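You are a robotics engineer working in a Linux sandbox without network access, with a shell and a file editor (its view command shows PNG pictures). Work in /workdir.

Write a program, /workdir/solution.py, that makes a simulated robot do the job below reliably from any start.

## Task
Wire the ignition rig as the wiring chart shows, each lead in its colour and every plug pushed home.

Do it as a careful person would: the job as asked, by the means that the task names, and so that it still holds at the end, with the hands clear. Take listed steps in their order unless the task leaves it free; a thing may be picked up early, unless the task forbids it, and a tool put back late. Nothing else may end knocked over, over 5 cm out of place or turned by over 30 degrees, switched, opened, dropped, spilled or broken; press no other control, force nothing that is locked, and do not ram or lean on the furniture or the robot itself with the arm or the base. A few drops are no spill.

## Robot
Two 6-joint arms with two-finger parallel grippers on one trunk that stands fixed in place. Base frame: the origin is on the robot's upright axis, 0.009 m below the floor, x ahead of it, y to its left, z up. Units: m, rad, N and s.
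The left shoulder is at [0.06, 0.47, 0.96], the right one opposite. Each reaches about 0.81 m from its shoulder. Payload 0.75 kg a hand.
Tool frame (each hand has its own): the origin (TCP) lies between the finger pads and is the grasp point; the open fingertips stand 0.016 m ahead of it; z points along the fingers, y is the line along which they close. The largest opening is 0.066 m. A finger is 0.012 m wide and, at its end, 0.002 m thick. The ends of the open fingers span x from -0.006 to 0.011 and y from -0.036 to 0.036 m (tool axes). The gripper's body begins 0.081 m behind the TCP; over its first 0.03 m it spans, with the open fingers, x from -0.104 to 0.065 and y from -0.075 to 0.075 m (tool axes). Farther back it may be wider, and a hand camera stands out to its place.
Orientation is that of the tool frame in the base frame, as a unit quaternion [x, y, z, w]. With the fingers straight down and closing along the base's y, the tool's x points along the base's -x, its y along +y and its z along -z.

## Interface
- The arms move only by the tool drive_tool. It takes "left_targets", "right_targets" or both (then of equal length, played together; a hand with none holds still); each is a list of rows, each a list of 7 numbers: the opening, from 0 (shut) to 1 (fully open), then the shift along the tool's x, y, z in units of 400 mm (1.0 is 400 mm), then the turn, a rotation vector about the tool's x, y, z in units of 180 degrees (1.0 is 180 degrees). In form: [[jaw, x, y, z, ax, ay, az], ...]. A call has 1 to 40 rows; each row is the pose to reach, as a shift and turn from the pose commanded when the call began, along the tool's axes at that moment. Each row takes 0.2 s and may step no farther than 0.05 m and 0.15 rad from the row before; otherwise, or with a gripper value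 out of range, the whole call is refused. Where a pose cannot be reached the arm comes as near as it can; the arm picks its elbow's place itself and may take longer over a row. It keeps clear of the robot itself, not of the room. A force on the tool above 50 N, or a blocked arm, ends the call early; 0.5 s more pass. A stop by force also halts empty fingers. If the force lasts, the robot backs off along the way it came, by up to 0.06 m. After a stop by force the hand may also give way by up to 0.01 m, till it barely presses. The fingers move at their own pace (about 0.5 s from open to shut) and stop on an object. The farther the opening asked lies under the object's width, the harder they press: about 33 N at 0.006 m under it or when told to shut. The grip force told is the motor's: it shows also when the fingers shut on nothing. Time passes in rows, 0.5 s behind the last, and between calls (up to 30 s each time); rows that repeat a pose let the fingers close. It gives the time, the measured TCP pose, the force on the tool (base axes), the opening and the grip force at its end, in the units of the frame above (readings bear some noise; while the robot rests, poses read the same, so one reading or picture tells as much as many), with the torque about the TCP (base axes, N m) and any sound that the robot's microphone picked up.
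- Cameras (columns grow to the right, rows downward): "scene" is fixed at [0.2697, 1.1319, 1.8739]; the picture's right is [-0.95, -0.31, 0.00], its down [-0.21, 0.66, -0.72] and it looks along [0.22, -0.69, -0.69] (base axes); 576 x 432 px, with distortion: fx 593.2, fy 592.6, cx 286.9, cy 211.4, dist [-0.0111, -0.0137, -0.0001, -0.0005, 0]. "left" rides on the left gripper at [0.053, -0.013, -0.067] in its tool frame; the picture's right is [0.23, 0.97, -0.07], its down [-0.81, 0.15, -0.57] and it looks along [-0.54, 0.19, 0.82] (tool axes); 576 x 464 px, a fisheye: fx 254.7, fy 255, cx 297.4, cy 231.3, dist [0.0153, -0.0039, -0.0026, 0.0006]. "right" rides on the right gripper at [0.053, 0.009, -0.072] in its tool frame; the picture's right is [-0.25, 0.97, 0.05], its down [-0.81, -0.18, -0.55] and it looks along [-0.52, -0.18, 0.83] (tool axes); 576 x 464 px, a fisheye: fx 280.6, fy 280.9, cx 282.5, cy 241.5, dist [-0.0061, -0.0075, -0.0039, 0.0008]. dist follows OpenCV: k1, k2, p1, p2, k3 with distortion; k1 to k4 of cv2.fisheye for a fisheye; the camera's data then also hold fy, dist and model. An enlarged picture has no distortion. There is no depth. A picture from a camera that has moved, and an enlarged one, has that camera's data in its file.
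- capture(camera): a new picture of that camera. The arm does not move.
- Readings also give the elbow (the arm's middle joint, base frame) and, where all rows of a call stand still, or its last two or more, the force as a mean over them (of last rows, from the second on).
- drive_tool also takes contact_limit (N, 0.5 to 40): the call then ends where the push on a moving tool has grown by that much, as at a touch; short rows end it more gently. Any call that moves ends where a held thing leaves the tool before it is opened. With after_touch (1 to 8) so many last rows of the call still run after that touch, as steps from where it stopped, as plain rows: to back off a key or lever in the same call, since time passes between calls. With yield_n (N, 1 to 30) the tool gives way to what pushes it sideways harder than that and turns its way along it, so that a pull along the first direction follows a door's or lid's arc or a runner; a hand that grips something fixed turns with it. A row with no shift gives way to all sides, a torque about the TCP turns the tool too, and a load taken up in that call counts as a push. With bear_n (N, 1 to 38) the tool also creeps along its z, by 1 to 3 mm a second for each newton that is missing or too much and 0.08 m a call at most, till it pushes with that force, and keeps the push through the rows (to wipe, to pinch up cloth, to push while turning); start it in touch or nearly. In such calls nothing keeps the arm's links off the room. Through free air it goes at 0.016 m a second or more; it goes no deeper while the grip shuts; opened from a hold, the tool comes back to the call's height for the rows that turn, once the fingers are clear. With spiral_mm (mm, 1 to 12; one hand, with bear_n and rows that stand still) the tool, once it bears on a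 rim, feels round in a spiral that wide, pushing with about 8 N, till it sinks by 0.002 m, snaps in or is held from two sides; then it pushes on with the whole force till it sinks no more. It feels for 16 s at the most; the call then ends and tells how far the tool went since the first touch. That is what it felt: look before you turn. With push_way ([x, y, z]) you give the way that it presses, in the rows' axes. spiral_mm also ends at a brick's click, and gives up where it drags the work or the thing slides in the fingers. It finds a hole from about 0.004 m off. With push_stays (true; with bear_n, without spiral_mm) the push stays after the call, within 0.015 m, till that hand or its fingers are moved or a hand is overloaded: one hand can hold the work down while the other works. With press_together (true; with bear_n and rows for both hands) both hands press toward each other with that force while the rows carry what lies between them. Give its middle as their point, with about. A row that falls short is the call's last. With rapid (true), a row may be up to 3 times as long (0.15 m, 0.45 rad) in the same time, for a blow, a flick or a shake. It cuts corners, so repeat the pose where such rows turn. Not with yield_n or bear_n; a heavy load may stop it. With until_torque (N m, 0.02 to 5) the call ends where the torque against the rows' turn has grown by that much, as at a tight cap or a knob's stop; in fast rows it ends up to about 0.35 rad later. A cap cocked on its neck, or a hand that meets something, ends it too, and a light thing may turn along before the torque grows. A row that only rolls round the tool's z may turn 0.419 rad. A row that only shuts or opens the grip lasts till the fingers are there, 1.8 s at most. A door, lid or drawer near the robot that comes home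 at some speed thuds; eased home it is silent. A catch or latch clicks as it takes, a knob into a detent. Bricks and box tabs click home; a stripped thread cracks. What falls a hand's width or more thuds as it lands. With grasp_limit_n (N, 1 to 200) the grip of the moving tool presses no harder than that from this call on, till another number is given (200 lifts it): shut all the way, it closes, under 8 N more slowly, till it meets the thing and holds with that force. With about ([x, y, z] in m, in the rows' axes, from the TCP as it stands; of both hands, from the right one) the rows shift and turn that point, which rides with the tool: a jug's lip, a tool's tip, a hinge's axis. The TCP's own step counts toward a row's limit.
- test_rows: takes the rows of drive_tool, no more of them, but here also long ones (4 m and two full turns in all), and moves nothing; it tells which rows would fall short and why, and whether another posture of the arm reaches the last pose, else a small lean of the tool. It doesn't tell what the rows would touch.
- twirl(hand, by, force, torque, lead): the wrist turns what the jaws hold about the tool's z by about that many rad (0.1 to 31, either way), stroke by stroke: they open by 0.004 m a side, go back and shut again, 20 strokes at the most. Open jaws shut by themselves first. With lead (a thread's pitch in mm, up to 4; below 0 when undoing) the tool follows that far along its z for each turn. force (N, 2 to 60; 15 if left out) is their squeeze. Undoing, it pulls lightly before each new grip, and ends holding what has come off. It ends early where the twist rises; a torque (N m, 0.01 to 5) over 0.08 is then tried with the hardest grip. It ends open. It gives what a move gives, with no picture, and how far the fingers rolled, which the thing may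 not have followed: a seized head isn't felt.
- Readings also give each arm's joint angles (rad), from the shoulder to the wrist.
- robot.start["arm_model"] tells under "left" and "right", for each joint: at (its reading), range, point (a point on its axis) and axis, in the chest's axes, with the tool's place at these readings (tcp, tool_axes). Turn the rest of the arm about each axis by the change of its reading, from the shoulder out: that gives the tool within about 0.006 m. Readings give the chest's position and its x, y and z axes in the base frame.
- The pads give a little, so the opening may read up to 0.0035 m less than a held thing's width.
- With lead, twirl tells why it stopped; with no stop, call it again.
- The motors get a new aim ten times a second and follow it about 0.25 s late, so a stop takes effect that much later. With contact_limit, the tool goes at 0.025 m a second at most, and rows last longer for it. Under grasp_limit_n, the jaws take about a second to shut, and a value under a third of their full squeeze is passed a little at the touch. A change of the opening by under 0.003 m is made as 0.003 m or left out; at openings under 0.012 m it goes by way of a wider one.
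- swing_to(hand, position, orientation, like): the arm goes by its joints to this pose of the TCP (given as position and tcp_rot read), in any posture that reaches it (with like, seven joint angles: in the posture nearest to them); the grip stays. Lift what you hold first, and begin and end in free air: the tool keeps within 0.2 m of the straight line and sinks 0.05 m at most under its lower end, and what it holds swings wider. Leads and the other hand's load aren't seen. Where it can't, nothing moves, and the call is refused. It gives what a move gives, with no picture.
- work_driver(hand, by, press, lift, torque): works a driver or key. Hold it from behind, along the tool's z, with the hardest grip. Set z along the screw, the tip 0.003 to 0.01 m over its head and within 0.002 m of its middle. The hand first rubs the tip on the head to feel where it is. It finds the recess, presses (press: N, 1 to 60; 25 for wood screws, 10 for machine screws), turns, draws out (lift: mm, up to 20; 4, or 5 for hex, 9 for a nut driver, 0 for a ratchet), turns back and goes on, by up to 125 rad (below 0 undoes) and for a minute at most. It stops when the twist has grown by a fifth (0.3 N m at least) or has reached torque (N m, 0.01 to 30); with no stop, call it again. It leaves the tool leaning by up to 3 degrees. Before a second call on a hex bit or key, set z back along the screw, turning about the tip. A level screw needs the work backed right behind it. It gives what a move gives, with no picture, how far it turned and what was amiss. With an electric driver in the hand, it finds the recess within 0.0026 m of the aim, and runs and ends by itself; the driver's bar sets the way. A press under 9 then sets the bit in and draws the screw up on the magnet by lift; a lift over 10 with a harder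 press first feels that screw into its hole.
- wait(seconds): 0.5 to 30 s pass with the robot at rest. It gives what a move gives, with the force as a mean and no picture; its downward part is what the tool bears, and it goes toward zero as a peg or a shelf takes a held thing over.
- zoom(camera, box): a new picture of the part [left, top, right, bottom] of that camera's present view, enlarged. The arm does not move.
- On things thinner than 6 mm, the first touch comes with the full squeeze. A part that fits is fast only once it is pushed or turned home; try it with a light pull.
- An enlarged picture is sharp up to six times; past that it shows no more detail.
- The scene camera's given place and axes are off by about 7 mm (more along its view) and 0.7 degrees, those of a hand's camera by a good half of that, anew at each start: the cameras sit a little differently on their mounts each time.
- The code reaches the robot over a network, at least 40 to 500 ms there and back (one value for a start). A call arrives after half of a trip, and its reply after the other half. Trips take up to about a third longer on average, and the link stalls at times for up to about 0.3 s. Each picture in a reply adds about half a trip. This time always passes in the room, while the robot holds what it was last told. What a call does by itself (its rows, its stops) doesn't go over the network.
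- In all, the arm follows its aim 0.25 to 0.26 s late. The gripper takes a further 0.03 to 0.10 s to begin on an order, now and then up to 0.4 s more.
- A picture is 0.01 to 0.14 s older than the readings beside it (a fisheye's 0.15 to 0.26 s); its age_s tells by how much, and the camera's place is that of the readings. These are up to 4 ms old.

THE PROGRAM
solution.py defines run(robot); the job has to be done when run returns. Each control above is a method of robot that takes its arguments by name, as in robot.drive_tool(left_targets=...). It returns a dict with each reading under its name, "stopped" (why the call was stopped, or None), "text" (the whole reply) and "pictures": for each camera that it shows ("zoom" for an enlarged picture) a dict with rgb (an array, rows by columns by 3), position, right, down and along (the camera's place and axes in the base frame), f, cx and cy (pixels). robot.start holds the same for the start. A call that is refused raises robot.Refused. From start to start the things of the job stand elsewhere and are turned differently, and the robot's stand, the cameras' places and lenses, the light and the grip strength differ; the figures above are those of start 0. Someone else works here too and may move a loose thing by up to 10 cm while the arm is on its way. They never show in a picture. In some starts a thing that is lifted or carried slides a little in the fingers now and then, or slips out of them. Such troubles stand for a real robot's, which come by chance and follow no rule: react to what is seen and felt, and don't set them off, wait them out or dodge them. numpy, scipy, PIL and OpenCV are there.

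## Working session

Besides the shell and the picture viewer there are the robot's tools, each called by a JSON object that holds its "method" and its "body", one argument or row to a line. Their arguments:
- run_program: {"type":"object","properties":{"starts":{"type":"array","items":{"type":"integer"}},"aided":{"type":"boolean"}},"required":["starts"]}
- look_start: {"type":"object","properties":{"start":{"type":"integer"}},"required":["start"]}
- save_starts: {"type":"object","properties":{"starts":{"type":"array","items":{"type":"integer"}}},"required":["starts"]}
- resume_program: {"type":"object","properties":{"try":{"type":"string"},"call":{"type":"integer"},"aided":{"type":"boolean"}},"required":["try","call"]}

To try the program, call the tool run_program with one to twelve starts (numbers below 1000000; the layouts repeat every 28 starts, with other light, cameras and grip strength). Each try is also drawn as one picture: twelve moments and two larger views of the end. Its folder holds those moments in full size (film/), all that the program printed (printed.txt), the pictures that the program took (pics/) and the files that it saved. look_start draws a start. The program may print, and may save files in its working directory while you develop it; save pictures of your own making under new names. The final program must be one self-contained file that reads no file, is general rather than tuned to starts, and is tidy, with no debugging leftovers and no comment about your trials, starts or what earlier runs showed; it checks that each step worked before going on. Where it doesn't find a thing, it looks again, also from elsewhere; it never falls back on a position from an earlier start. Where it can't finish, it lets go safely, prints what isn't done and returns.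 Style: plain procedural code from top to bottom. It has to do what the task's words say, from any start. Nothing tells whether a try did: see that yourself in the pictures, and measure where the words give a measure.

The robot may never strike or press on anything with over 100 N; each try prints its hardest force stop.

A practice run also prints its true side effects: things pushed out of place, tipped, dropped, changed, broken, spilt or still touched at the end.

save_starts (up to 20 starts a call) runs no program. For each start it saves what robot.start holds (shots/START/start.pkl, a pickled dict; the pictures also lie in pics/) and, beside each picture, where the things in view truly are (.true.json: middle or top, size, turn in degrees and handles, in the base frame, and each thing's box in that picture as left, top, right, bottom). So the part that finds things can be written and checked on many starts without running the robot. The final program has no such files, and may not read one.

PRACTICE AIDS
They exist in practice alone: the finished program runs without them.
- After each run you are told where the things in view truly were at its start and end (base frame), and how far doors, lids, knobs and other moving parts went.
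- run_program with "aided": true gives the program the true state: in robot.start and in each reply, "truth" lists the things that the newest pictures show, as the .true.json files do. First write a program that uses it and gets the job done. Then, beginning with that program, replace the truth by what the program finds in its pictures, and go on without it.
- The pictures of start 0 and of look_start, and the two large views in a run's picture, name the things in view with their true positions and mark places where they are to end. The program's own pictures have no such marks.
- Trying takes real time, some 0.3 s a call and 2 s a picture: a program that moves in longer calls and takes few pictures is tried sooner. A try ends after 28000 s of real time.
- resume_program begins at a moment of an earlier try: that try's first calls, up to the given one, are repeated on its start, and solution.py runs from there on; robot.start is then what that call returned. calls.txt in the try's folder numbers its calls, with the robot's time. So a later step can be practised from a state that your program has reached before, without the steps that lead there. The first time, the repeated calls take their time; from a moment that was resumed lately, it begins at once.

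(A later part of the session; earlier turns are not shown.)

```bash
cd /workdir; cat src/55_room.py src/60_setup.py
```

```text
# ---------------------------------------------------------------- keeping clear

# The rig's parts as upright blocks: middle x and y, half length and width, radius of the corners, top.
BLOCKS = np.array([(-67.5, 0, 143, 201, 0, 22), (0, 0, 67, 187, 0, 104), (46, 0, 14, 180, 0, 114),
                   (-46, 0, 14, 180, 0, 114), (-162.5, 158.6, 32, 25, 0, 73), (-148.4, 71.6, 0, 0, 37, 120),
                   (-148.4, -46.1, 0, 0, 43, 114), (-198, -46.1, 10, 17, 0, 72), (-148.4, -108, 10, 20, 0, 70),
                   *[(x * 1000, y * 1000, 0, 0, 8, z * 1000) for x, y, z in SOCKETS.values()]]) / 1000

# Balls (x, y, z and radius) that fill a finger, with y counted from its pad, and the rest of the hand.
FINGER = np.array([(-4, 1.5, 14, 2.5), (2.5, 1.5, 14, 2.5), (9, 1.5, 14, 2.5), (-7, 2.5, 5, 3.5), (2, 2.5, 5, 3.5),
                   (11, 2.5, 5, 3.5), (-10, 3, -6, 4.5), (2, 4, -6, 5), (13, 3, -6, 4.5), (-14, 4, -19, 6),
                   (1, 6, -19, 7), (16, 4, -19, 6), (-18, 5, -33, 8), (0, 8, -33, 10), (19, 5, -33, 8),
                   (-21, 8, -47, 11), (0, 10, -47, 13), (21, 8, -47, 11), (-14, 10, -63, 18), (14, 10, -63, 18)]) / 1000
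PALM = np.array([*[(x, y, -89, 18) for x in (-6, 6) for y in range(-64, 65, 16)], (-45, 0, -125, 24),
                 *[(x, y, z, 19) for x, z in ((-72, -120), (-100, -112), (-108, -132)) for y in (-9, 9)],
                 (32, 0, -100, 16), (0, 0, -125, 38), (0, 0, -160, 36), (0, 0, -200, 42)]) / 1000

# A lead's length, how long it hangs, and the length over which it bends under its plug's weight.
LEADS = {"red": (0.32, 0.245, 0.05), "blue": (0.245, 0.215, 0.08), "yellow": (0.255, 0.248, 0.04),
         "green": (0.3, 0.292, 0.04)}


def hand_balls(hand):
    """The balls that fill a hand and its camera, in the tool frame."""
    finger = FINGER + [0, max(arms[hand]["jaw"], arms[hand]["opening"]) / 2, 0, 0]
    return np.vstack([finger, finger * [1, -1, 1, 1], PALM, [*placed(mount_of(hand), -UP * 0.013), 0.017]])


def balls(hand, q):
    """Middles and radii of the balls that fill a hand and its forearm."""
    elbow, wrist, _ = chain(hand, q + arms[hand]["errors"][:6])
    parts = hand_balls(hand)
    forearm = wrist[..., None, :] + (elbow - wrist)[..., None, :] * np.linspace(0.12, 1, 8)[:, None]
    return np.concatenate([placed(tool_pose(hand, q), parts[:, :3]), forearm], axis=-2), np.append(parts[:, 3], [0.042] * 8)


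def room_at(points, plugged=None):
    """How far points are from the bench, the rig, its plugs, the chart and the robot's trunk."""
    plugs = [(*SOCKETS[name][:2], 0, 0, plug["radius"], SOCKETS[name][2] + plug["length"] - plug["pin"] - 0.004)
             for name in plugged or job["plugged"] for plug in [PLUGS[plug_for(name)]]]
    blocks = np.vstack([BLOCKS, *plugs]) * size()
    local = (points - job["rig"][:3]) @ about(2, job["rig"][3])
    x, y, z = np.moveaxis(local, -1, 0)
    chart = np.maximum.reduce([0.11 - x + 0.25 * z, -y, z - 0.33])
    trunk = np.maximum(points[..., 0] - 0.17, points[..., 2] - 0.86)
    room = np.minimum(np.minimum.reduce([z, chart, trunk]), 0.09)
    near = (z < 0.27) & (np.abs(y) < 0.3) & (np.abs(x + 0.07) < 0.25)
    beside = length(np.maximum(np.abs(local[near][:, None, :2] - blocks[:, :2]) - blocks[:, 2:4], 0)) - blocks[:, 4]
    above = z[near][:, None] - blocks[:, 5]
    away = np.hypot(np.maximum(beside, 0), np.maximum(above, 0)) + np.minimum(np.maximum(beside, above), 0)
    room[near] = np.minimum(room[near], away.min(axis=1))
    return room


def apart(middles, radii, others, other_radii):
    """The least distance between two sets of balls."""
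    squares = (np.sum(middles ** 2, axis=-1)[..., None] + np.sum(others ** 2, axis=-1)[..., None, :]
               - 2 * middles @ np.swapaxes(others, -1, -2))
    return np.min(np.sqrt(np.abs(squares)) - radii[:, None] - other_radii, axis=(-1, -2), initial=1.0)


def room_for(hand, q):
    middles, radii = balls(hand, q)
    return (room_at(middles) - radii).min(axis=-1)


def held_pose(hand, q=None):
    return tool_pose(hand, q) @ arms[hand]["holds"]["pose"]


def tail_of(kind, T):
    """Where the lead leaves a plug, and which way."""
    return placed(T, -UP * measure(kind, "length")), -T[..., :3, 2]


def holders():
    return [hand for hand in HANDS if arms[hand]["holds"]]


def lead_ends(postures):
    """The tails of the lead in work, for its plugs that are in a hand or in a socket."""
    return ([tail_of(arms[hand]["holds"]["kind"], held_pose(hand, postures.get(hand))) for hand in holders()]
            + [tail_of(plug_for(name), seat_of(name)) for name in job["sockets"] if name in job["plugged"]])


def hanging_end(end):
    """About where a lead that hangs from one tail has its other."""
    (place, way), (_, reach, bend) = end, LEADS[job["colour"]]
    half = angle_between(way, -UP)[..., None] / 2
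    drop = reach * size() - 2 * bend * (1 - np.cos(half))
    return place + unit(way * [1, 1, 0]) * 2 * bend * np.sin(half) - UP * drop, UP


def bow_length(ends, handle):
    (a, from_a), (b, from_b) = ends
    return (length(b - a) + length(b - a + (from_b - from_a) * np.asarray(handle)[..., None])) / 2 + handle


def bow(colour, ends):
    """Points along a lead that bows from one tail to the other."""
    (a, from_a), (b, from_b) = ends
    handle = 0.05
    for _ in range(6):
        handle = np.maximum(handle + 0.8 * (LEADS[colour][0] * size() - bow_length(ends, handle)), 0.02)
    corners = np.stack(np.broadcast_arrays(a, a + from_a * handle[..., None], b + from_b * handle[..., None], b), axis=-2)
    t = np.linspace(0, 1, 19)[:, None]
    return np.hstack([(1 - t) ** 3, 3 * t * (1 - t) ** 2, 3 * t * t * (1 - t), t ** 3]) @ corners


def arch(socket):
    """Points along a socket's lead when both its plugs are home."""
    colour, partner = lead_of(socket)
    return bow(colour, [tail_of(plug_for(name), seat_of(name)) for name in (socket, partner)])


def lead_from(ends):
    """Points along the lead in work when it has these ends, with its plug if one hangs free."""
    if len(ends) == 2:
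        return bow(job["colour"], ends)
    place, way = hanging_end(ends[0])
    place = place + job["hangs off"]
    return np.concatenate([bow(job["colour"], [ends[0], (place, way)]), place[..., None, :] - UP * [[0.025], [0.05]]],
                          axis=-2)


def past_palm(hand, q, lead):
    """How far a lead passes from the body of a hand, on which it could get caught."""
    middles, radii = balls(hand, q)
    return apart(middles[..., 2 * len(FINGER):, :], radii[2 * len(FINGER):], lead, 0)


def room_for_both(postures, hands=None):
    """The room that the arms have from things and from each other, and the slack of the lead they hold."""
    hands = hands or list(postures)
    rooms = [room_for(hand, postures[hand]) for hand in hands]
    rooms += [room_at(held_pose(hand, postures[hand])[..., None, :3, 3])[..., 0] for hand in hands if arms[hand]["holds"]]
    postures = {hand: postures.get(hand, arms[hand]["q"]) for hand in HANDS}
    rooms.append(apart(*balls("left", postures["left"]), *balls("right", postures["right"])) - 0.005)
    ends = lead_ends(postures)
    for k, hand in enumerate(holders()):
        if hand in hands:
            rooms.append(past_palm(hand, postures[hand], lead_from(ends)) + 0.005)
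            if len(ends) == 2:
                place, way = ends[1 - k]
                rooms += [unwound(hand, postures[hand], unit(place + way * by - ends[k][0])) for by in (0, 0.08)]
                rooms.append(LEADS[job["colour"]][0] * size() - bow_length(ends, 0.055))
            else:
                rooms.append(unwound(hand, postures[hand], -UP))
    return np.minimum.reduce(np.broadcast_arrays(*rooms))


def unwound(hand, q, onward):
    """How far a lead that runs on this way is from passing to the pin's side and winding round the fingers."""
    pin_side = tool_pose(hand, q)[..., :3, 0] * np.sign(arms[hand]["holds"]["pose"][0, 2])
    return 0.1 * (0.6 - np.sum(onward * pin_side, axis=-1))


def room_from_leads(hand, q):
    """The room that an arm has from the leads on the rig and from one that only the other hand holds."""
    middles, radii = balls(hand, q)
    leads = job["leads"]
    if arms[hand]["holds"]:
        middles = np.concatenate([middles, placed(held_pose(hand, q), -UP * [[0.005], [0.025]])], axis=-2)
        radii = np.append(radii, [0.005, 0.01])
    elif holders():
        leads = np.vstack([leads, lead_from(lead_ends({}))])
    return apart(middles, radii, leads, 0.004)


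def room_for_lead(ends):
    """The room that the rig and its leads leave round the lead in work."""
    points = lead_from(ends)
    points[..., 2] = np.maximum(points[..., 2], bench() + 0.06)
    return np.minimum(room_at(points).min(axis=-1), apart(points, np.zeros(points.shape[-2]), job["leads"], 0))


def route_cost(stops):
    """What a route through these postures costs: a little for its length and much for any lack of room."""
    ways = {hand: np.vstack([way_between(hand, a[hand], b[hand], np.linspace(0, 1, 25))
                             for a, b in zip(stops, stops[1:])]) for hand in stops[0]}
    room = room_for_both(ways)
    cost = 500 * max(min(0.02, room[0], room[-1]) - 0.002 - room.min(), 0)
    for hand, way in ways.items():
        steps = length(np.diff(tool_pose(hand, way)[:, :3, 3], axis=0)) + 0.05 * length(np.diff(way, axis=0))
        cost += steps @ (1 + 300 * np.maximum(0.03 - room_from_leads(hand, way[1:]), 0))
        if arms[hand]["holds"]:
            margin = 0.06 / len(lead_ends({}))
            cost += steps @ (100 * np.maximum(margin - room_for_lead(lead_ends(ways))[1:], 0))
    return cost, room.min() > min(0.006, room[0] - 0.002, room[-1] - 0.002)


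def route_to(goals):
    """The stops of a route to these postures that keeps clear of things, or None."""
    start = {hand: arms[hand]["q"] for hand in goals}
    best = [start, goals]
    cost, clear = route_cost(best)
    direct = sum(length(gap(tool_pose(hand), tool_pose(hand, q))[:3]) + 0.05 * length(q - start[hand])
                 for hand, q in goals.items())
    if direct < 0.008:
        return []
    random = job["chance"]
    for attempt in range(600):
        if clear and cost < direct * 1.1 + 0.02 + attempt * 0.005:
            break
        stops, scatter = best[1:-1], 0.03
        if attempt % 2 == 0 or not stops:
            stops, scatter = [{hand: way_between(hand, start[hand], q, [np.clip(share + random.normal(0, 0.15), 0, 1)])[0]
                               for hand, q in goals.items()} for share in ([0.5], [0.15, 0.85])[attempt % 4 // 2]], 0.07
        stops = [{hand: joints_for(hand, shifted(tool_pose(hand, q), random.normal(UP * (scatter - 0.03) * 1.5, scatter)))
                  for hand, q in stop.items()} for stop in stops]
        if all(ease_of(hand, q) > 0 for stop in stops for hand, q in stop.items()):
            other_cost, other_clear = route_cost([start, *stops, goals])
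            if other_cost < cost:
                best, cost, clear = [start, *stops, goals], other_cost, other_clear
    return best[1:] if clear else None


def follow(route, pace):
    if route is None:
        raise Trouble("no clear way was found for the arms")
    for stop in route:
        move(stop, pace)


def travel(goals, pace=1.0):
    """Take one hand or both to these postures."""
    follow(route_to(goals), pace)


def merits(hand, poses, least):
    """Postures for choices (first axis) of several stages (second axis), and how good each choice is."""
    q = joints_for(hand, poses)
    ease = ease_of(hand, q).min(axis=1)
    merit = np.full(len(q), -np.inf)
    able = (ease > 0) & (np.ptp(q, axis=1).max(axis=1) < 1.5)
    if able.any():
        room = (room_for(hand, q[able]) - least).min(axis=1)
        merit[able] = np.where(room > 0, 3 * room / (np.abs(room) + 0.005) + np.minimum(ease[able], 0.35) * 4
                               + 40 * np.minimum(room_from_leads(hand, q[able]), 0.03).mean(axis=1)
                               - 0.1 * length(q[able, 0] - arms[hand]["q"]), -np.inf)
    return q, merit


def from_other_arm(hand, q):
    """What it takes from the merit of some choices that they come near the other arm."""
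    room = apart(*balls(hand, q), *balls(OTHER[hand], arms[OTHER[hand]]["q"])).min(axis=1)
    return np.where(room > 0.015, 60 * np.minimum(room - 0.04, 0), -np.inf)


def best_of(merit, what):
    """The best choice; after setbacks, one of the better ones."""
    if not np.isfinite(merit).any():
        raise Trouble("there is no room to " + what)
    return np.argmax(merit + job["chance"].normal(0, 0.2 * min(job["setbacks"], 3), np.shape(merit)))


def travel_to_best(postures, merit, what, pace=1.0):
    """Take one hand or both to the best of some postures, with the way there taken into account; gives which."""
    joints, choices, rest = np.hstack(list(postures.values())), [], merit.copy()
    while len(choices) < 12 and np.isfinite(rest).any():
        choices.append(rest.argmax())
        rest[length(joints - joints[choices[-1]]) < 0.7] = -np.inf
    start = {hand: arms[hand]["q"] for hand in postures}
    goals = [{hand: q[k] for hand, q in postures.items()} for k in choices]
    merit = merit[choices] - [0.3 * min(route_cost([start, goal])[0], 25) for goal in goals]
    for _ in range(4):
        k = best_of(merit, what)
        route, merit[k] = route_to(goals[k]), -np.inf
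        if route is not None:
            break
    follow(route, pace)
    return choices[k]


# ---------------------------------------------------------------- getting ready

def gaze(hand, eye, target, back):
    """The tool pose whose camera stands at eye and sees the target past the fingertips."""
    R = axes(np.asarray(target) - eye, back) @ about(1, 0.2)
    return pose(R, eye - R @ mount_of(hand)[:3, 3])


def rest_posture(hand):
    return joints_for(hand, pose(axes(-UP, [-1, 0, 0]), [0.33, 0.42 * SIDE[hand], 1.1]))


def begin(robot):
    """Take over both arms from where they start."""
    start = robot.start
    job.clear()
    job.update(robot=robot, rig=np.array([0.55, 0, 0.74, 0, 1]), plugged=[], loose=set(), sightings=[], sockets=[],
               lying=[], tried=[], leads=np.zeros((0, 3)), setbacks=0, chance=np.random.default_rng(0),
               doubt=np.diag(np.concatenate([RIG_SPREAD, ERROR_SPREAD, ERROR_SPREAD]) ** 2))
    for hand in HANDS:
        model, lens = start["arm_model"][hand], start["pictures"][hand]
        arms[hand] = dict(shoulder=np.round(np.add(start["chest position"], model["point"][1]), 3), lens=lens,
                          range=np.array(model["range"])[JOINTS], errors=np.zeros(14), trim=np.zeros((2, 6)),
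                          jaw=JAW_SPAN, holds=None)
    take_readings(start)
    for hand in HANDS:
        arms[hand]["mount"] = np.linalg.inv(tool_pose(hand)) @ given_pose(arms[hand]["lens"])
    for hand in HANDS:
        swing(hand, rest_posture(hand))


def find_rig():
    """Look over the bench, from several places if need be, until the rig is recognised."""
    for hand, eye in (("left", (0.33, 0.1, 1.17)), ("right", (0.33, -0.1, 1.17)), ("left", (0.42, 0.25, 1.2)),
                      ("right", (0.42, -0.25, 1.2))):
        target = np.array([0.52, eye[1] / 3, 0.85])
        move({OTHER[hand]: rest_posture(OTHER[hand])})
        move_to(hand, gaze(hand, np.array(eye), target, [-1, 0, 0]))
        view = look(hand, target, 1.0)
        job["rig"] = job["spotted"] = spot_rig(view)
        if calibrate(view):
            return
    raise Trouble("the rig was not found")


def calibrate_arm(hand):
    """Look at the rig with the wrist turned in many ways."""
    s = SIDE[hand]
    move({OTHER[hand]: rest_posture(OTHER[hand])})
    good = 0
    for x, y, z, back in ((0.3, 0.05, 1.08, 2.2), (0.22, 0.15, 1.02, 3.3), (0.32, 0.3, 1.05, 3.2),
                          (0.45, 0.33, 1.1, 1.6), (0.53, 0.2, 1.12, 0.9), (0.45, 0.1, 1.14, 0.4),
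                          (0.4, 0.1, 1.12, 2.0), (0.36, 0.1, 1.1, 4.0), (0.27, 0.2, 1.12, 2.6),
                          (0.4, 0.25, 1.15, 2.4), (0.25, 0.0, 1.1, 3.0), (0.48, 0.25, 1.15, 1.3)):
        target = on_rig([-0.09, 0.02 * s, 0.1])
        T = gaze(hand, np.array([x, y * s + target[1] / 2, z]), target, heading(back * s))
        if good < 8 and ease_of(hand, joints_for(hand, T)) > 0:
            move_to(hand, T)
            good += calibrate(look(hand, target, 0.75))
    if good < 4:
        raise Trouble("the %s arm could not be calibrated" % hand)


def follow_rig(hand):
    """See that the rig is where it was, and take its new place if it has been moved."""
    target, before = on_rig([-0.07, 0, 0.1]), job["rig"]
    for bearing in (0, -0.8, 0.6):
        watch(hand, target, 0.16, 0.32, heading(bearing * SIDE[hand]))
        view = look(hand, target, 0.85)
        spread = camera_spread(view) + spread_of(view["pose"], (0.015, 0.015, 0), (0, 0, 0.05))
        found = []
        for guess in (before, np.append(spot_rig(view)[:4], size())):
            job["rig"], located = guess, dict(view)
            count = len(locate(located, spread))
            seen = view["pose"] @ np.linalg.inv(located["pose"]) @ rig_frame()
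            found.append((count, np.array([*seen[:2, 3], bench(), np.arctan2(seen[1, 0], seen[0, 0]), size()])))
        count, now = found[found[1][0] > found[0][0] + 2]
        job["rig"] = now if count > 7 and length((now - before) * [1, 1, 0, 0.15, 0]) > 0.018 else before
        if count > 7:
            return
    raise Trouble("the rig is not seen")
```

```bash
cd /workdir; cat src/70_handling.py
```

```text
# ---------------------------------------------------------------- taking up a lead

TURNS = np.radians(np.arange(0, 360, 7.5))
BENCH_PLAY = (0.012, 0.003)  # how much wider than a lying plug the jaws are, at first and at last


def plug_in_hand(kind, angle, ahead=0.004, proud=0.0176):
    """The pose in the tool frame of a plug between the pads, at an angle to the fingers."""
    way = about(1, angle)[..., 2]
    return pose(axes(way, [0, 1, 0]), [0.0025, 0, ahead] + way * (measure(kind, "pin") + proud))


def by_the_pin(kind, angle=1.8):
    """The hold that leaves a plug's body free for the other hand."""
    return plug_in_hand(kind, angle, 0.008, -0.018 if kind == "long" else -0.014)


def width_at(kind, by_pin):
    return 2 * measure(kind, "pin radius" if by_pin else "radius")


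def is_by_pin(kind, held):
    return length(held[:3, 3]) < measure(kind, "pin") + 0.005


def hold_of(hand):
    """How far a held plug's shoulder stands before the middle of the pads, and its axis beyond it."""
    holds = arms[hand]["holds"]
    way, tip = holds["pose"][:3, 2], holds["pose"][:3, 3] - PADS
    return tip @ way - measure(holds["kind"], "pin"), np.cross(tip, way)[1] * np.sign(way[0])


def tool_round(T, held, turn):
    """The tool pose that brings a held plug to the pose T, turned about the plug's axis."""
    return T @ pose(about(2, turn), np.zeros(3)) @ np.linalg.inv(held)


def backed(T, by):
    return shifted(T, -T[..., :3, 2] * by)


def watch(hand, target, away, above, bearing=np.zeros(3)):
    """Take a hand's camera to a free place at about this distance from a target, best looking along a bearing."""
    options = [(target + (UP * above - heading(turn) * (away + farther)) * scale, -heading(turn + twist),
                6 * heading(turn) @ bearing + 3 * scale - 20 * farther)
               for turn in TURNS[::2] for twist in (0, -0.6, 0.6)
               for scale, farther in ((1, 0), (0.8, 0), (1, 0.08), (0.9, 0.18), (0.8, 0.32))]
    eyes, backs, liking = map(np.array, zip(*options))
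    q, merit = merits(hand, gaze(hand, eyes, target, backs)[:, None], 0.025)
    travel_to_best({hand: q[:, 0]}, merit + liking + from_other_arm(hand, q), "look")


def close_on(hand, kind, T):
    """Shut the hand on the plug at T and make sure that it holds it."""
    held = np.linalg.inv(tool_pose(hand)) @ T
    held = pose(axes(held[:3, 2] * [1, 0, 1], [0, 1, 0]), held[:3, 3] * [1, 0, 1])
    by_pin = is_by_pin(kind, held)
    set_jaw(hand, 0.0)
    width, opening = width_at(kind, by_pin), arms[hand]["opening"]
    if not max(width - 0.006, 0.001) < opening < width + 0.0005:
        raise Trouble("the %s hand did not get hold of its plug" % hand)
    arms[hand]["holds"] = dict(kind=kind, pose=held, by_pin=by_pin, opening=opening)
    check_hold(hand, 0.002)


def check_hold(hand, play=0.004):
    """See how the plug sits in the hand now. The fingers hide one that is held by its pin."""
    holds = arms[hand]["holds"]
    if holds["by_pin"]:
        return
    expected = tool_pose(hand) @ pose(axes(holds["pose"][:3, 2] * [1, 0, 1], [0, 1, 0]), holds["pose"][:3, 3] * [1, 0, 1])
    view = look(hand, placed(expected, -UP * 0.02), 0.5)
    for slide, pivot, least in ((play, 50 * play, 0.55), (0.01, 0.35, 0.75)):
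        T, fit = fit_held(view, hand, expected, (slide, 0.001, slide), pivot)
        if fit > least:
            note_hold(hand, T)
            return


def note_hold(hand, T):
    held = np.linalg.inv(tool_pose(hand)) @ T
    arms[hand]["holds"]["pose"] = pose(axes(held[:3, 2], [0, 1, 0]), held[:3, 3])


def grasps_on_bench(plug, by_pin):
    """Pairs of tool poses that take a lying plug, with the jaws wide and nearly shut, the fingertips just off the bench."""
    kind, way = plug["kind"], plug["pose"][:3, 2]
    T = pose(axes(way, np.cross(way, UP)), plug["pose"][:3, 3])
    poses = np.concatenate([tool_round(T, by_the_pin(kind, angle) if by_pin else plug_in_hand(kind, angle, 0.008, 0.0145),
                                       np.arange(-0.6, 0.61, 0.1) + (angle < 0) * np.pi)
                            for sign in (1, -1) for angle in sign * np.radians(np.arange(90 if by_pin else 42, 127, 6))])
    poses = np.concatenate([shifted(poses, T[:3, 0] * aside) for aside in (0, -0.005, 0.005)])
    stages = []
    for play in BENCH_PLAY:
        half = (width_at(kind, by_pin) + play) / 2
        lowest = placed(poses, [(x, y, 0.016) for x in (-0.006, 0.011) for y in (-half, half)])[..., 2].min(axis=1)
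        stages.append(backed(poses, np.maximum(bench() + play / 10 - lowest, 0)[:, None] / -poses[:, 2:3, 2]))
    return np.stack(stages, axis=1)


def bite_of(held):
    """How far the fingertips reach past the axis of a plug between them."""
    way = held[..., :3, 2]
    return np.maximum(*[np.cross([x, 0, 0.016] - held[..., :3, 3], way)[..., 1] * np.sign(way[..., 0]) for x in (-0.006, 0.011)])


def is_wrong_end(kind):
    """A red lead has to hang from its long plug; the short one only serves to lay it where that can be taken."""
    return job["colour"] == "red" and kind == "short"


def picked_by_pin(hand, kind):
    """Whether a hand has to pick a plug by its pin for the plug to end in the right hold; hand-overs swap pin and body."""
    own, other = job["parts"][hand], job["parts"][OTHER[hand]]
    return not is_wrong_end(kind) and (not own["socket"] if kind == own["kind"] else bool(other["socket"]))


def grasp_merits(hand, plug, others):
    """Postures above and at each grasp of a lying plug, and how good each grasp is."""
    kind, part, arm = plug["kind"], job["parts"][hand], dict(arms[hand])
    by_pin = picked_by_pin(hand, kind)
    wide, snug = np.swapaxes(grasps_on_bench(plug, by_pin), 0, 1)
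    arms[hand].update(jaw=0, opening=width_at(kind, by_pin) + BENCH_PLAY[0])
    q, merit = merits(hand, np.stack([shifted(wide, UP * 0.05), shifted(wide, UP * 0.012), wide], axis=1),
                      np.array([0.008, 0.003, -0.006]))
    for other in others:
        if other is not plug:
            back = np.arange(0.002, measure(other["kind"], "length"), 0.004)
            crowding = apart(*balls(hand, q[:, 2]), placed(other["pose"], -UP * back[:, None]), np.interp(back, *profile(other["kind"]).T))
            merit += 250 * np.minimum(crowding - 0.003, 0)
    arms[hand] = arm
    held = np.linalg.inv(snug) @ plug["pose"]
    angle, bite = np.arctan2(held[:, 0, 2], held[:, 2, 2]), bite_of(held)
    if is_wrong_end(kind):
        merit -= 7
    elif by_pin:
        merit -= 1 if kind == "long" else 2
    elif kind == part["kind"]:
        merit += np.maximum(3 - 9 * np.abs(angle - part["angle"]), 0)
    merit += 200 * np.minimum(bite, 0.007) + 1200 * np.minimum(bite - 0.004, 0) - 3 * np.maximum(np.abs(angle) - 1.6, 0)
    merit += 5 * plug["fit"] - 2 * sum(length((grip_point(plug) - place)[:2]) < 0.016 for place in job["tried"])
    return q, merit - 3 * np.abs(snug[:, 2, 1]) - 100 * np.abs(held[:, 1, 3])


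def pick_up(hand, plug, others):
    """Take a plug from the bench. One that the fingers only just get hold of is drawn to a better place instead."""
    kind, by_pin = plug["kind"], picked_by_pin(hand, plug["kind"])
    travel({OTHER[hand]: rest_posture(OTHER[hand])})
    set_jaw(hand, width_at(kind, by_pin) + BENCH_PLAY[0])
    q, merit = grasp_merits(hand, plug, others)
    job["tried"].append(grip_point(plug))
    choice = best_of(merit, "take a plug from the bench")
    travel({hand: q[choice, 0]})
    for height, reach in ((0.02, 0.008), (0, 0.003)):
        view = look(hand, grip_point(plug), 0.45)
        plug = refit_freely(view, refit(view, plug, (0.01, 0.01, 0.003), 0.1, reach))
        wide, snug = grasps_on_bench(plug, by_pin)[choice]
        if (plug["fit"] < 0.5 or colour_of(view, kind, plug["pose"]) not in (plug["colour"], None)
                or room_for(hand, joints_for(hand, wide)) < -0.012):
            raise Trouble("a plug is no longer where it was seen")
        move_to(hand, shifted(wide, UP * height), within=0.002, pace=0.4)
    set_jaw(hand, width_at(kind, by_pin) + BENCH_PLAY[1])
    move_to(hand, snug, within=0.002, pace=0.4)
    close_on(hand, kind, plug["pose"])
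    homeward = unit((arms[hand]["shoulder"] - grip_point(plug)) * [1, 1, 0])
    if bite_of(arms[hand]["holds"]["pose"]) < 0.001:
        move_to(hand, shifted(tool_pose(hand), unit(homeward - 0.7 * plug["pose"][:3, 2]) * [0.05, 0.05, 0] + UP * 0.008), pace=0.3)
        arms[hand]["holds"] = None
        raise Trouble("a plug could not be gripped deeply enough")
    move_to(hand, shifted(tool_pose(hand), UP * 0.05 + homeward * 0.005), pace=0.5)
    spot = placed(plug["pose"], -UP * 0.14) * [1, 1, 0] + UP * (bench() + 0.19)
    hold_up(hand, [spot + homeward * by for by in (0, 0.05, -0.05, 0.1, 0.16, 0.22)])
    check_hold(hand)


def hold_up(hand, spots, facing=np.zeros(3)):
    """Let the held lead hang down to one of some spots, the first if it can be, and best leave the hand this way."""
    kind, held = arms[hand]["holds"]["kind"], arms[hand]["holds"]["pose"]
    places = np.array([spot + UP * z for spot in spots for z in (0, 0.04)])
    leans = [np.zeros(3)] + [heading(turn) * lean for turn in TURNS[::4] for lean in (0.3, 0.6, 0.9, 1.2)]
    R = np.array([rotation(lean) @ axes(-UP, heading(turn)) for lean in leans for turn in TURNS[::3]])
    below = hanging_end(tail_of(kind, pose(R, np.zeros(3)) @ held))[0]
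    T = pose(R, places[:, None] - below).reshape(-1, 4, 4)
    q, merit = merits(hand, T[:, None], 0.03)
    end = tail_of(kind, T @ held)
    job["hangs off"] = np.zeros(3)
    merit += (4 * T[:, 2, 3] - 1.5 * end[1][:, 2] + unit(end[1] * [1, 1, 0]) @ facing - 0.3 * length(q[:, 0] - arms[hand]["q"])
              - 15 * np.repeat(length((places - spots[0])[:, :2]), len(R)) + 40 * np.minimum(room_for_lead([end]), 0.08))
    free = (unwound(hand, q[:, 0], -UP) > 0.02) & (T[:, 2, 3] > bench() + LEADS[job["colour"]][0] * size() + 0.06)
    travel_to_best({hand: q[:, 0]}, np.where(free, merit, -np.inf), "hold a lead up", 0.7)


def look_at_plug(hand, plug, reach):
    far = length(grip_point(plug) - (tool_pose(hand) @ mount_of(hand))[:3, 3])
    return look(hand, placed(plug["pose"], -UP * 0.025), (0.035 + reach) / far), far


def at_rest(hand, plug, reach):
    """Watch a plug that no hand holds until it is still; gives it as it then is, or None."""
    last, misses = None, 0
    for attempt in range(14):
        view, far = look_at_plug(hand, plug, reach)
        T, fit = fit_free(view, plug["kind"], plug["pose"], reach)
        seen = dict(plug, pose=T) if fit > 0.62 else None
        if seen and last and length(grip_point(seen) - grip_point(last)) < 0.012 * far:
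            return seen
        if seen:
            plug, misses = dict(plug, pose=nudged(plug["pose"], gap(plug["pose"], T) / 2)), 0
        else:
            reach, misses = min(reach + 0.008, 0.03), misses + 1
        if misses > 3:
            break
        last = seen
        wait(0.5 if seen and attempt % 2 == 0 else 1.7)
    return None


def in_other_hand(hand, plug, reach):
    """The plug that the other hand holds, as this hand sees it, or None. From close by the fingers may hide it."""
    by_pin = arms[OTHER[hand]]["holds"]["by_pin"]
    T, fit = fit_held(look_at_plug(hand, plug, reach)[0], OTHER[hand], plug["pose"], reach / 2, 0.2 if by_pin else 0.04)
    return dict(plug, pose=T) if fit > 0.5 else None if reach > 0.005 else plug


def grasps_in_air(hand, T, held, lead, margin=0.025):
    """Postures before and at the grasps all round a plug, and their merit."""
    grasps = tool_round(T, held, TURNS)
    q, merit = merits(hand, np.stack([backed(grasps, 0.06), grasps], axis=1), 0.012)
    return q, merit + 150 * np.minimum(past_palm(hand, q[:, 1], lead) - margin, 0)


def take(hand, plug, held, before, see, play):
    """Go from the posture before a plug onto it by sight, with this much play in the jaws, and shut them."""
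    kind = plug["kind"]
    width = width_at(kind, is_by_pin(kind, held))
    travel({hand: before}, 0.7)
    set_jaw(hand, width + play)
    for reach in (0.012, 0.004, 0.004, 0.004):
        plug = see(hand, plug, reach)
        if not plug:
            raise Trouble("the %s hand does not see the plug that it is to take" % hand)
        grasp = pose(axes(plug["pose"][:3, 2], tool_pose(hand, before)[:3, 1]), plug["pose"][:3, 3]) @ np.linalg.inv(held)
        miss = gap(tool_pose(hand), grasp)
        if length(miss[:3]) < 0.0017 and length(miss[3:]) < 0.07:
            break
        if room_for_both({hand: joints_for(hand, grasp)}) < -0.009:
            raise Trouble("a plug is not where there is room to take it")
        if length(miss[:2]) > 0.004 and miss[2] > 0.04:
            move_to(hand, backed(grasp, 0.035), pace=0.4)
        move_to(hand, grasp, within=0.0015, pace=0.4)
    if play > 0.012:
        set_jaw(hand, width + 0.007)
    close_on(hand, kind, plug["pose"])


def may_hang(plug):
    """Whether a plug is where the free end of the held lead can be."""
    tail = tail_of(plug["kind"], plug["pose"])[0]
    return room_at(tail[None])[0] > 0.03 and length(tail - lead_ends({})[0][0]) < LEADS[job["colour"]][0] * size() + 0.03


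def see_hanging(hand):
    """Find the plug that hangs from the other hand, first from where the bare bench is behind it."""
    holder, kind = OTHER[hand], job["parts"][hand]["kind"]
    for behind, away, above, higher in ((-0.2, 0.26, 0.15, 0), (-0.28, 0.2, 0.18, 0.05), (0.1, 0.28, 0.03, 0.08),
                                        (-0.4, 0.28, 0.08, 0)):
        near = lead_from(lead_ends({}))[-2] + UP * higher
        watch(hand, near, away, above, unit((on_rig([behind, 0.35 * SIDE[holder], 0]) - near) * [1, 1, 0]))
        wait(2)
        check_hold(holder)
        for plug in list(filter(may_hang, plugs_near(look(hand, near, 0.6), kind, job["colour"], near)))[:3]:
            plug = at_rest(hand, plug, 0.015)
            if plug and may_hang(plug):
                job["hangs off"] = tail_of(kind, plug["pose"])[0] - hanging_end(lead_ends({})[0])[0]
                return plug
    raise Trouble("the hanging plug is not seen")


def take_hanging(hand):
    """Have the other hand hold the lead up before the rig, and take the plug that hangs down."""
    holder, part = OTHER[hand], job["parts"][hand]
    spot, along = on_rig([-0.29, 0, 0.18]), heading(job["rig"][3] + np.pi / 2)
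    facing = about(2, (0, 1.3, -1.3)[job["setbacks"] % 3]) @ along * SIDE[hand]
    travel({hand: rest_posture(hand)})
    hold_up(holder, [spot + along * (SIDE[holder] * y - spot[1]) for y in (0.03, 0.09, -0.03)], 2 * facing)
    set_jaw(hand, JAW_SPAN)
    plug = see_hanging(hand)
    held = plug_in_hand(part["kind"], max(part["angle"], 1.0))
    tail, way = tail_of(part["kind"], plug["pose"])
    leads = [lead_from(lead_ends({}) + [(tail, unit(way * [bulge, bulge, 1]))]) for bulge in (1, 1.8)]
    q, merit = grasps_in_air(hand, plug["pose"], held, np.vstack(leads), 0.045)
    merit += from_other_arm(hand, q) - 0.35 * length(q[:, 1] - part["posture"])
    take(hand, plug, held, q[best_of(merit, "take the hanging plug"), 0], at_rest, 0.024)
    job["hung"] = {hand: arms[hand]["q"] for hand in HANDS}


def let_go(hand, wider):
    """Open the hand a little and draw it back."""
    arms[hand]["holds"] = None
    set_jaw(hand, arms[hand]["opening"] + wider)
    draw_back(hand)


def draw_back(hand):
    q = joints_for(hand, backed(tool_pose(hand), np.arange(0, 0.075, 0.01)[:, None]))
    room = room_for_both({hand: q})
    free = np.cumprod((ease_of(hand, q) > -0.05) & (room > min(room[0], 0.005) - 0.003)).sum()
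    if free > 1:
        move({hand: q[free - 1]}, 0.4)


def let_hang():
    """Go back to where the hanging plug was taken, and let it hang again."""
    travel(job["hung"], 0.7)
    let_go(min(HANDS, key=lambda hand: tool_pose(hand)[2, 3]), 0.04)


def lay_down(hand):
    """Lay the held lead out on the bench beside the rig; if it is plugged in, put it down as near as it allows."""
    holds, far_end = arms[hand]["holds"], on_rig([-0.04, 0.31 * SIDE[hand], 0.1])
    places = [(x, y, z) for x in (-0.24, -0.16) for y in (0.1, 0.25, 0.4) for z in (0.04, 0.1, 0.2)]
    if len(lead_ends({})) == 1:
        hold_up(hand, [far_end - heading(job["rig"][3]) * by for by in (0, 0.04, 0.08)])
        places = [(x, 0.4, z) for x in (-0.24, -0.2) for z in (0.03, 0.045, 0.06)]
    T = pose(axes(-UP, heading(TURNS[::3])), on_rig(np.array(places) * [1, SIDE[hand], 1])[:, None]).reshape(-1, 4, 4)
    q, merit = merits(hand, T[:, None], 0.005)
    tail, way = tail_of(holds["kind"], T @ holds["pose"])
    merit += T[:, :3, 3] @ [-10, 20 * SIDE[hand], -80] + 2 * np.sum(way * unit(far_end - tail), axis=1)
    travel_to_best({hand: q[:, 0]}, np.where(room_for_both({hand: q[:, 0]}) > 0.003, merit, -np.inf), "put a plug down", 0.5)
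    if is_wrong_end(holds["kind"]):
        job["tried"].append(tool_pose(hand)[:3, 3])
    let_go(hand, 0.02)


def meeting_places(kind, fixed):
    """Poses of a plug at which the hands might meet, with the lead's other end fixed or free."""
    poses = []
    for turn in TURNS[::3]:
        for lean in (0.6, 1.0, 1.4, 1.8):
            way = heading(turn) * np.sin(lean) - UP * np.cos(lean)
            if fixed:
                reach = 0.62 * LEADS[job["colour"]][0] * size()
                tails = [fixed[0][0] + reach * (heading(turn + aside) * np.cos(rise) + UP * np.sin(rise))
                         for rise in (lean / 2, lean / 2 + 0.35) for aside in (-0.7, 0, 0.7)]
            else:
                tails = [[on_rig([-0.28, 0, 0])[0] + x, 0, bench() + z] + way * [0.05, 0, 0]
                         for x in (-0.02, 0.03) for z in (0.33, 0.39, 0.45)]
            poses += [pose(axes(way, UP), tail + way * measure(kind, "length")) for tail in tails]
    return poses


def hand_over(hand):
    """Give this hand the plug that the other holds: the pin if that holds the body, else the body."""
    giver = OTHER[hand]
    kind, given = arms[giver]["holds"]["kind"], arms[giver]["holds"]["pose"]
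    by_pin = not arms[giver]["holds"]["by_pin"]
    held = by_the_pin(kind) if by_pin else plug_in_hand(kind, job["parts"][hand]["angle"])
    job["hangs off"] = np.zeros(3)
    set_jaw(hand, width_at(kind, by_pin) + 0.011)
    fingers = 2 * len(FINGER)
    own, others = hand_balls(hand), hand_balls(giver)
    round_plug = placed(tool_round(given, held, TURNS), own[:, :3])
    close = apart(round_plug[:, :fingers], own[:fingers, 3], others[:, :3], others[:, 3])
    wide = apart(round_plug[:, fingers:], own[fingers:, 3], others[:, :3], others[:, 3])
    spacing = np.where((close > -0.001) & (wide > 0.025), 400 * np.minimum(close, 0.004) + 30 * np.minimum(wide, 0.05), -np.inf)
    spacing = np.array([np.roll(spacing, k) for k in range(len(TURNS))])
    fixed = lead_ends({})[1:]
    options = []
    for T in [held_pose(giver)] + meeting_places(kind, fixed):
        ends = [tail_of(kind, T)] + fixed
        q, merit = grasps_in_air(hand, T, held, lead_from(ends))
        if fixed and not by_pin:
            merit -= 0.7 * length(q[:, 1] - job["parts"][hand]["posture"])
        if np.isfinite(merit).any():
            giving, other_merit = grasps_in_air(giver, T, given, lead_from(ends))
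            other_merit += 200 * np.minimum(room_for_both({giver: giving[:, 1], hand: rest_posture(hand)}, [giver]) - 0.02, 0)
            total = other_merit[:, None] + merit + spacing + 60 * min(room_for_lead(ends), 0.05)
            k, j = np.unravel_index(total.argmax(), total.shape)
            options.append((total[k, j] - 5 * length(T[:3, 3] - held_pose(giver)[:3, 3]), giving[k, 1], q[j]))
    merit = [total + 200 * min(apart(*balls(hand, q[0]), *balls(giver, giving)) - 0.025, 0) for total, giving, q in options]
    _, giving, q = options[best_of(merit, "hand a plug over")]
    if room_for_both({giver: way_between(giver, arms[giver]["q"], giving, np.linspace(0, 1, 25))}).min() < 0.012:
        travel({hand: rest_posture(hand)})
    travel({giver: giving}, 0.7)
    check_hold(giver)
    take(hand, dict(kind=kind, pose=held_pose(giver)), held, q[0], in_other_hand, 0.011)
    let_go(giver, 0.012)
    check_hold(hand)
```

```bash
cd /workdir; cat src/80_plugging.py src/85_plan.py
```

```text
# ---------------------------------------------------------------- plugging in

STIFFNESS = np.array([100, 240, 235, 50, 100, 20])  # of the joints, N m / rad
ROOM_TO_PLUG = np.array([0.008, 0.002, -0.001, 0.002, 0.008])  # that the hand needs at each stage


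def over_socket(hand, socket, turn, height):
    """The tool pose that has the held plug's tip upright at a height over a socket's mouth."""
    mouth = pose(seat_of(socket)[:3, :3], on_rig(SOCKETS[socket]) + UP * height)
    return tool_round(mouth, arms[hand]["holds"]["pose"], turn)


def ways_in(hand, socket):
    """For each turn about a socket the postures before it, over it, at home and drawn back, and their merit."""
    over = over_socket(hand, socket, TURNS, 0.008)
    home = over_socket(hand, socket, TURNS, -measure(plug_for(socket), "pin"))
    poses = np.stack([shifted(backed(over, 0.04), UP * 0.02), over, home, backed(home, 0.03), backed(home, 0.07)], axis=1)
    q, merit = merits(hand, poses, ROOM_TO_PLUG)
    lead = arch(socket)
    merit += 100 * np.minimum(unwound(hand, q[:, 2], unit(lead[-1] - lead[0])) - 0.025, 0)
    merit += 60 * np.minimum(past_palm(hand, q[:, 2], lead) - 0.02, 0)
    from_leads = room_from_leads(hand, q[:, 1:]).min(axis=1)
    return q, merit + 60 * np.minimum(from_leads, 0.025) + 250 * np.minimum(from_leads, 0)


def with_twist(merit):
    """A turn is worth less where those next to it are worse, since the plug is twisted as it goes in."""
    beside = [np.maximum(np.minimum(np.roll(merit, k, axis=-1), np.roll(merit, -k, axis=-1)), merit - 3) for k in (1, 2)]
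    return np.minimum.reduce([merit, beside[0], 0.75 * merit + 0.25 * beside[1]])


def sits_well(hand):
    """Whether a hand holds the plug that is its part, and in a way that will do for it."""
    part, holds = job["parts"][hand], arms[hand]["holds"]
    proud, shallow = hold_of(hand)
    if holds["kind"] != part["kind"] or not part["socket"]:
        return holds["kind"] == part["kind"] and holds["by_pin"]
    angle = np.arctan2(holds["pose"][0, 2], holds["pose"][2, 2])
    return (0.012 < proud < 0.026 and shallow < 0.008 and 0.65 < angle < (1.08 if part["kind"] == "long" else 1.37)
            and with_twist(ways_in(hand, part["socket"])[1]).max() > part["merit"] - 2 - job["setbacks"])


def good_turns(hand, socket):
    """The best few turns of a hand about its socket, with their postures and merits."""
    q, merit = ways_in(hand, socket)
    merit = with_twist(merit)
    good = [k for k in np.argsort(-merit)[:8] if merit[k] >= merit.max() - 0.6 * (1 + job["setbacks"])]
    return TURNS[good], q[good], merit[good]


def bring_one(hand, socket):
    """Bring a hand before its socket; gives its turn about that."""
    turns, q, merit = good_turns(hand, socket)
    merit += 200 * np.minimum(room_for_both({hand: q[:, 0]}) - 0.008, 0)
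    return turns[travel_to_best({hand: q[:, 0]}, merit, "reach the " + socket, 0.6)]


def bring_both(hand, socket):
    """Bring a hand before its socket, and the other to wait where the lead is slack."""
    other, partner = OTHER[hand], lead_of(socket)[1]
    turns, q, merit = good_turns(hand, socket)
    reach = 0.62 * LEADS[job["colour"]][0] * size()
    pin_side = np.sign(arms[other]["holds"]["pose"][0, 2])
    waiting = np.array([pose(axes(-UP * np.cos(lean) - heading(turn + aside) * np.sin(lean), pin_side * heading(turn + aside)),
                             on_rig(SOCKETS[socket]) + UP * 0.04 + reach * (heading(turn) * np.cos(rise) + UP * np.sin(rise)))
                        for turn in TURNS[::2] for rise in (0.1, 0.4, 0.7) for aside in (-1, 0, 1) for lean in (0.4, 0.8)])
    other_q, other_merit = merits(other, waiting[:, None], 0.015)
    other_merit -= 10 * length((waiting[:, :3, 3] - on_rig(SOCKETS[partner])) * [1, 1, 0])
    other_q, other_merit = other_q[np.isfinite(other_merit)], other_merit[np.isfinite(other_merit)]
    rooms = np.array([room_for_both({hand: stages[::2], other: other_q}, [other]).min(axis=1) for stages in q])
    total = np.where(rooms > 0.008, merit[:, None] + 0.5 * other_merit + 100 * np.minimum(rooms, 0.035), -np.inf)
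    own, others = np.indices(total.shape).reshape(2, -1)
    choice = travel_to_best({hand: q[own, 0], other: other_q[others, 0]}, 3 * total.ravel(), "bring a lead to the rig", 0.7)
    return turns[own[choice]]


def mouth_by_sight(hand, socket):
    """Where a socket's mouth is by the hand's own readings, as its camera sees the rig now."""
    mouth = on_rig(SOCKETS[socket])
    view = look(hand, mouth, 0.7)
    assumed = view["pose"]
    marks = locate(view)
    return placed(assumed @ np.linalg.inv(view["pose"]), mouth), marks


def steer(hand, socket, turn, mouth, height, pace=0.3):
    move_to(hand, shifted(over_socket(hand, socket, turn, height), mouth - on_rig(SOCKETS[socket])), pace=pace)
    return held_pose(hand)[:3, 3] - mouth


def bear(hand, socket, turn, mouth, force, twists=0):
    """Press the held plug straight down (or pull it up) with about this force, twisting it to and fro.

    Gives where its tip then is from the mouth.
    """
    arm = arms[hand]
    tip = held_pose(hand)[:3, 3]
    turns = turn + 0.1 * np.sin(np.arange(8 * twists + 1) * np.pi / 4)
    T = shifted(over_socket(hand, socket, turns, tip[2] - mouth[2]), mouth - on_rig(SOCKETS[socket]))
    q, way = joints_for(hand, T[0]), joints_for(hand, shifted(T, -UP * 0.002 * np.sign(force)))
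    load = np.concatenate([-UP, np.cross(tip - tool_pose(hand)[:3, 3], -UP)]) * force
    arm["going"] = np.clip((way[0] - q) / 0.0008, -1, 1)
    sag, friction = sag_and_friction(hand, q)
    way += sag + arm["trim"][0] + friction * arm["going"] + joint_effects(hand, q).T @ load / STIFFNESS
    send({hand: [arm["command"] + (way[0] - arm["command"]) * share for share in (0.35, 0.7)] + [*way, way[-1]]})
    return held_pose(hand)[:3, 3] - mouth


def find_hole(hand, socket, turn):
    """Set the pin's tip into the socket's mouth; gives where the mouth is by the hand's readings."""
    mouth = on_rig(SOCKETS[socket])
    for attempt in range(8):
        steer(hand, socket, turn, mouth, 0.008)
        check_hold(hand)
        mouth, _ = mouth_by_sight(hand, socket)
        mouth = mouth + heading(attempt * 2.4) * 0.0015 * (attempt > 1)
        for height in (0.005, 0.0035, 0.0025, 0.002, 0.0015, 0.0012, 0.001):
            if length(steer(hand, socket, turn, mouth, height)[:2]) < 0.0007 and height < 0.004:
                break
        tip = steer(hand, socket, turn, mouth, -0.003)
        if tip[2] > -0.0018:
            tip = bear(hand, socket, turn, mouth, 1.5)
        if tip[2] < -0.0018 and length(tip[:2]) < 0.003:
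            return mouth + tip * [1, 1, 0]
    raise Trouble("the hole of the %s was not found" % socket)


def grip_anew(hand, socket, turn, mouth):
    """Take a fresh hold of a plug that stands in its socket."""
    holds = arms[hand]["holds"]
    height = bear(hand, socket, turn, mouth, 0)[2]
    set_jaw(hand, arms[hand]["opening"] + 0.009)
    holds["pose"] = plug_in_hand(holds["kind"], np.arccos(holds["pose"][2, 2]))
    for _ in range(2):
        steer(hand, socket, turn, mouth, height)
    close_on(hand, holds["kind"], held_pose(hand))


def push_home(hand, socket, turn, mouth):
    """Push and twist a plug in until it snaps home, or is seen to be all the way in and goes no deeper."""
    pin = measure(plug_for(socket), "pin")
    force, depth = 7, 0
    for _ in range(24):
        tip = bear(hand, socket, turn, mouth, force, 2 * (depth > 0.006 and force < 21))
        if "snap" in job["heard"] and -tip[2] > pin - 0.003:
            return True
        check_hold(hand)
        before, depth = depth, mouth[2] - held_pose(hand)[2, 3]
        if depth > pin and force > 24:
            return True
        if depth > 0.006:
            mouth = mouth + (held_pose(hand)[:3, 3] - mouth) * [0.7, 0.7, 0]
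            if placed(np.linalg.inv(arms[hand]["holds"]["pose"]), [0.011, 0, 0.016])[2] > -pin - 0.0005:
                grip_anew(hand, socket, turn, mouth)
        if depth - before < 0.0012 or force < 11:
            if force > 30:
                break
            force += 2 if force < 21 else 4
    return False


def as_it_stands(hand, socket):
    """The hand's turn about a socket in which its plug stands, and where the mouth is by its readings."""
    T = held_pose(hand)
    R = seat_of(socket)[:3, :3].T @ T[:3, :3]
    return np.arctan2(R[1, 0], R[0, 0]), np.append(T[:2, 3], on_rig(SOCKETS[socket])[2])


def draw_out(hand, socket):
    """Pull the held plug straight out of a socket."""
    turn, mouth = as_it_stands(hand, socket)
    for force in (4, 7, 9, 11, 11, 13, 13, 15, 15, 18, 18, 21, 24, 27, 30):
        if bear(hand, socket, turn, mouth, -force, 1)[2] > -0.003:
            steer(hand, socket, turn, mouth, 0.02)
            return
    bear(hand, socket, turn, mouth, 0)
    raise Trouble("the plug sticks in the " + socket)


def take_seated(hand, socket):
    """Take hold of a plug that stands in a socket."""
    kind = plug_for(socket)
    held = plug_in_hand(kind, job["parts"][hand]["angle"])
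    set_jaw(hand, width_at(kind, False) + 0.007)
    job["plugged"].remove(socket)
    arms[hand]["holds"] = dict(kind=kind, pose=held)
    q, merit = ways_in(hand, socket)
    arms[hand]["holds"] = None
    job["plugged"].append(socket)
    choice = best_of(with_twist(merit), "reach the " + socket)
    take(hand, dict(kind=kind, pose=seat_of(socket)), held, q[choice, 4], at_rest, 0.007)
    job["plugged"].remove(socket)
    job["loose"].discard(socket)


def seat(hand, socket, turn, mouth):
    """Push the plug home that has its pin in a socket, and leave it there."""
    if not push_home(hand, socket, turn, mouth):
        raise Trouble("the plug does not go home in the " + socket)
    job["plugged"].append(socket)
    bear(hand, socket, turn, held_pose(hand)[:3, 3], 0)
    let_go(hand, 0.009)
    travel({hand: rest_posture(hand)})


def plug_in(hand, socket, turn):
    seat(hand, socket, turn, find_hole(hand, socket, turn))


# ---------------------------------------------------------------- planning

GRIP_ANGLES = np.radians([43, 48, 58, 65, 72])  # between the fingers and the pin


def ways_past_others(hand, socket):
    """The posture and merit of each grip angle and turn at a socket, and what each lead yet to come takes from that."""
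    kind = plug_for(socket)
    bare, losses = np.zeros((len(GRIP_ANGLES), len(TURNS))), np.zeros((len(WIRING), len(GRIP_ANGLES), len(TURNS)))
    as_it_is, postures = dict(arms[hand]), []
    for k, angle in enumerate(GRIP_ANGLES):
        arms[hand].update(jaw=0, opening=2 * measure(kind, "radius") + 0.004,
                          holds=dict(kind=kind, pose=plug_in_hand(kind, angle)))
        q, merit = ways_in(hand, socket)
        bare[k] = merit - 25 * (angle - (0.82 if kind == "long" else 1.15)) ** 2 - 9 * (kind != "long" and angle < 1)
        postures.append(q[:, 0])
        able = np.isfinite(merit)
        middles, radii = balls(hand, q[able])
        for n, (_, *sockets) in enumerate(WIRING):
            if socket not in sockets and not is_wired(*sockets) and able.any():
                room = ((room_at(middles, sockets) - radii).min(axis=-1) - ROOM_TO_PLUG).min(axis=1)
                from_lead = apart(middles, radii, arch(sockets[0]), 0.004).min(axis=1)
                losses[n, k, able] = (np.where(room > 0, 400 * np.maximum(0.005 - room, 0), np.inf)
                                      + 100 * np.maximum(0.025 - from_lead, 0) + 250 * np.maximum(-from_lead, 0))
    arms[hand] = as_it_is
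    return np.array(postures), bare, losses


def plan_wiring():
    """The order of the open leads, with the hand and the grip angle for each socket, that leaves the hands most room."""
    wired = frozenset(n for n, (_, *sockets) in enumerate(WIRING) if is_wired(*sockets))
    standing, job["plugged"] = job["plugged"], [socket for n in wired for socket in WIRING[n][1:]]
    turn_to(None, [])
    ways = {(hand, socket): ways_past_others(hand, socket) for hand in HANDS for socket in SOCKETS if socket not in job["plugged"]}
    job["plugged"] = standing
    plans = {wired: (0, [])}
    for _ in range(len(WIRING) - len(wired)):
        longer = {}
        for done, (cost, steps) in plans.items():
            for n in set(range(len(WIRING))) - done:
                colour, *sockets = WIRING[n]
                ends = [[], []]
                for k, socket in enumerate(sockets):
                    for hand in HANDS:
                        postures, bare, losses = ways[hand, socket]
                        merit = with_twist(bare - losses[list(done)].sum(axis=0))
                        best = np.unravel_index(merit.argmax(), merit.shape)
                        ends[k].append(dict(hand=hand, socket=socket, kind=plug_for(socket), merit=merit[best],
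                                            angle=GRIP_ANGLES[best[0]], posture=postures[best]))
                for second in ends[0]:
                    for first in ends[1]:
                        total = (cost + sum(np.exp(1.5 - max(end["merit"], -9) / 2) for end in (first, second))
                                 - 0.3 * (first["kind"] == "bullet") * len(done)
                                 + (first["hand"] == second["hand"]) * (0.3 if colour == "red" else 3))
                        if total < longer.get(done | {n}, [np.inf])[0]:
                            longer[done | {n}] = (total, steps + [(colour, first, second)])
        plans = longer
    return plans.popitem()[1][1]
```

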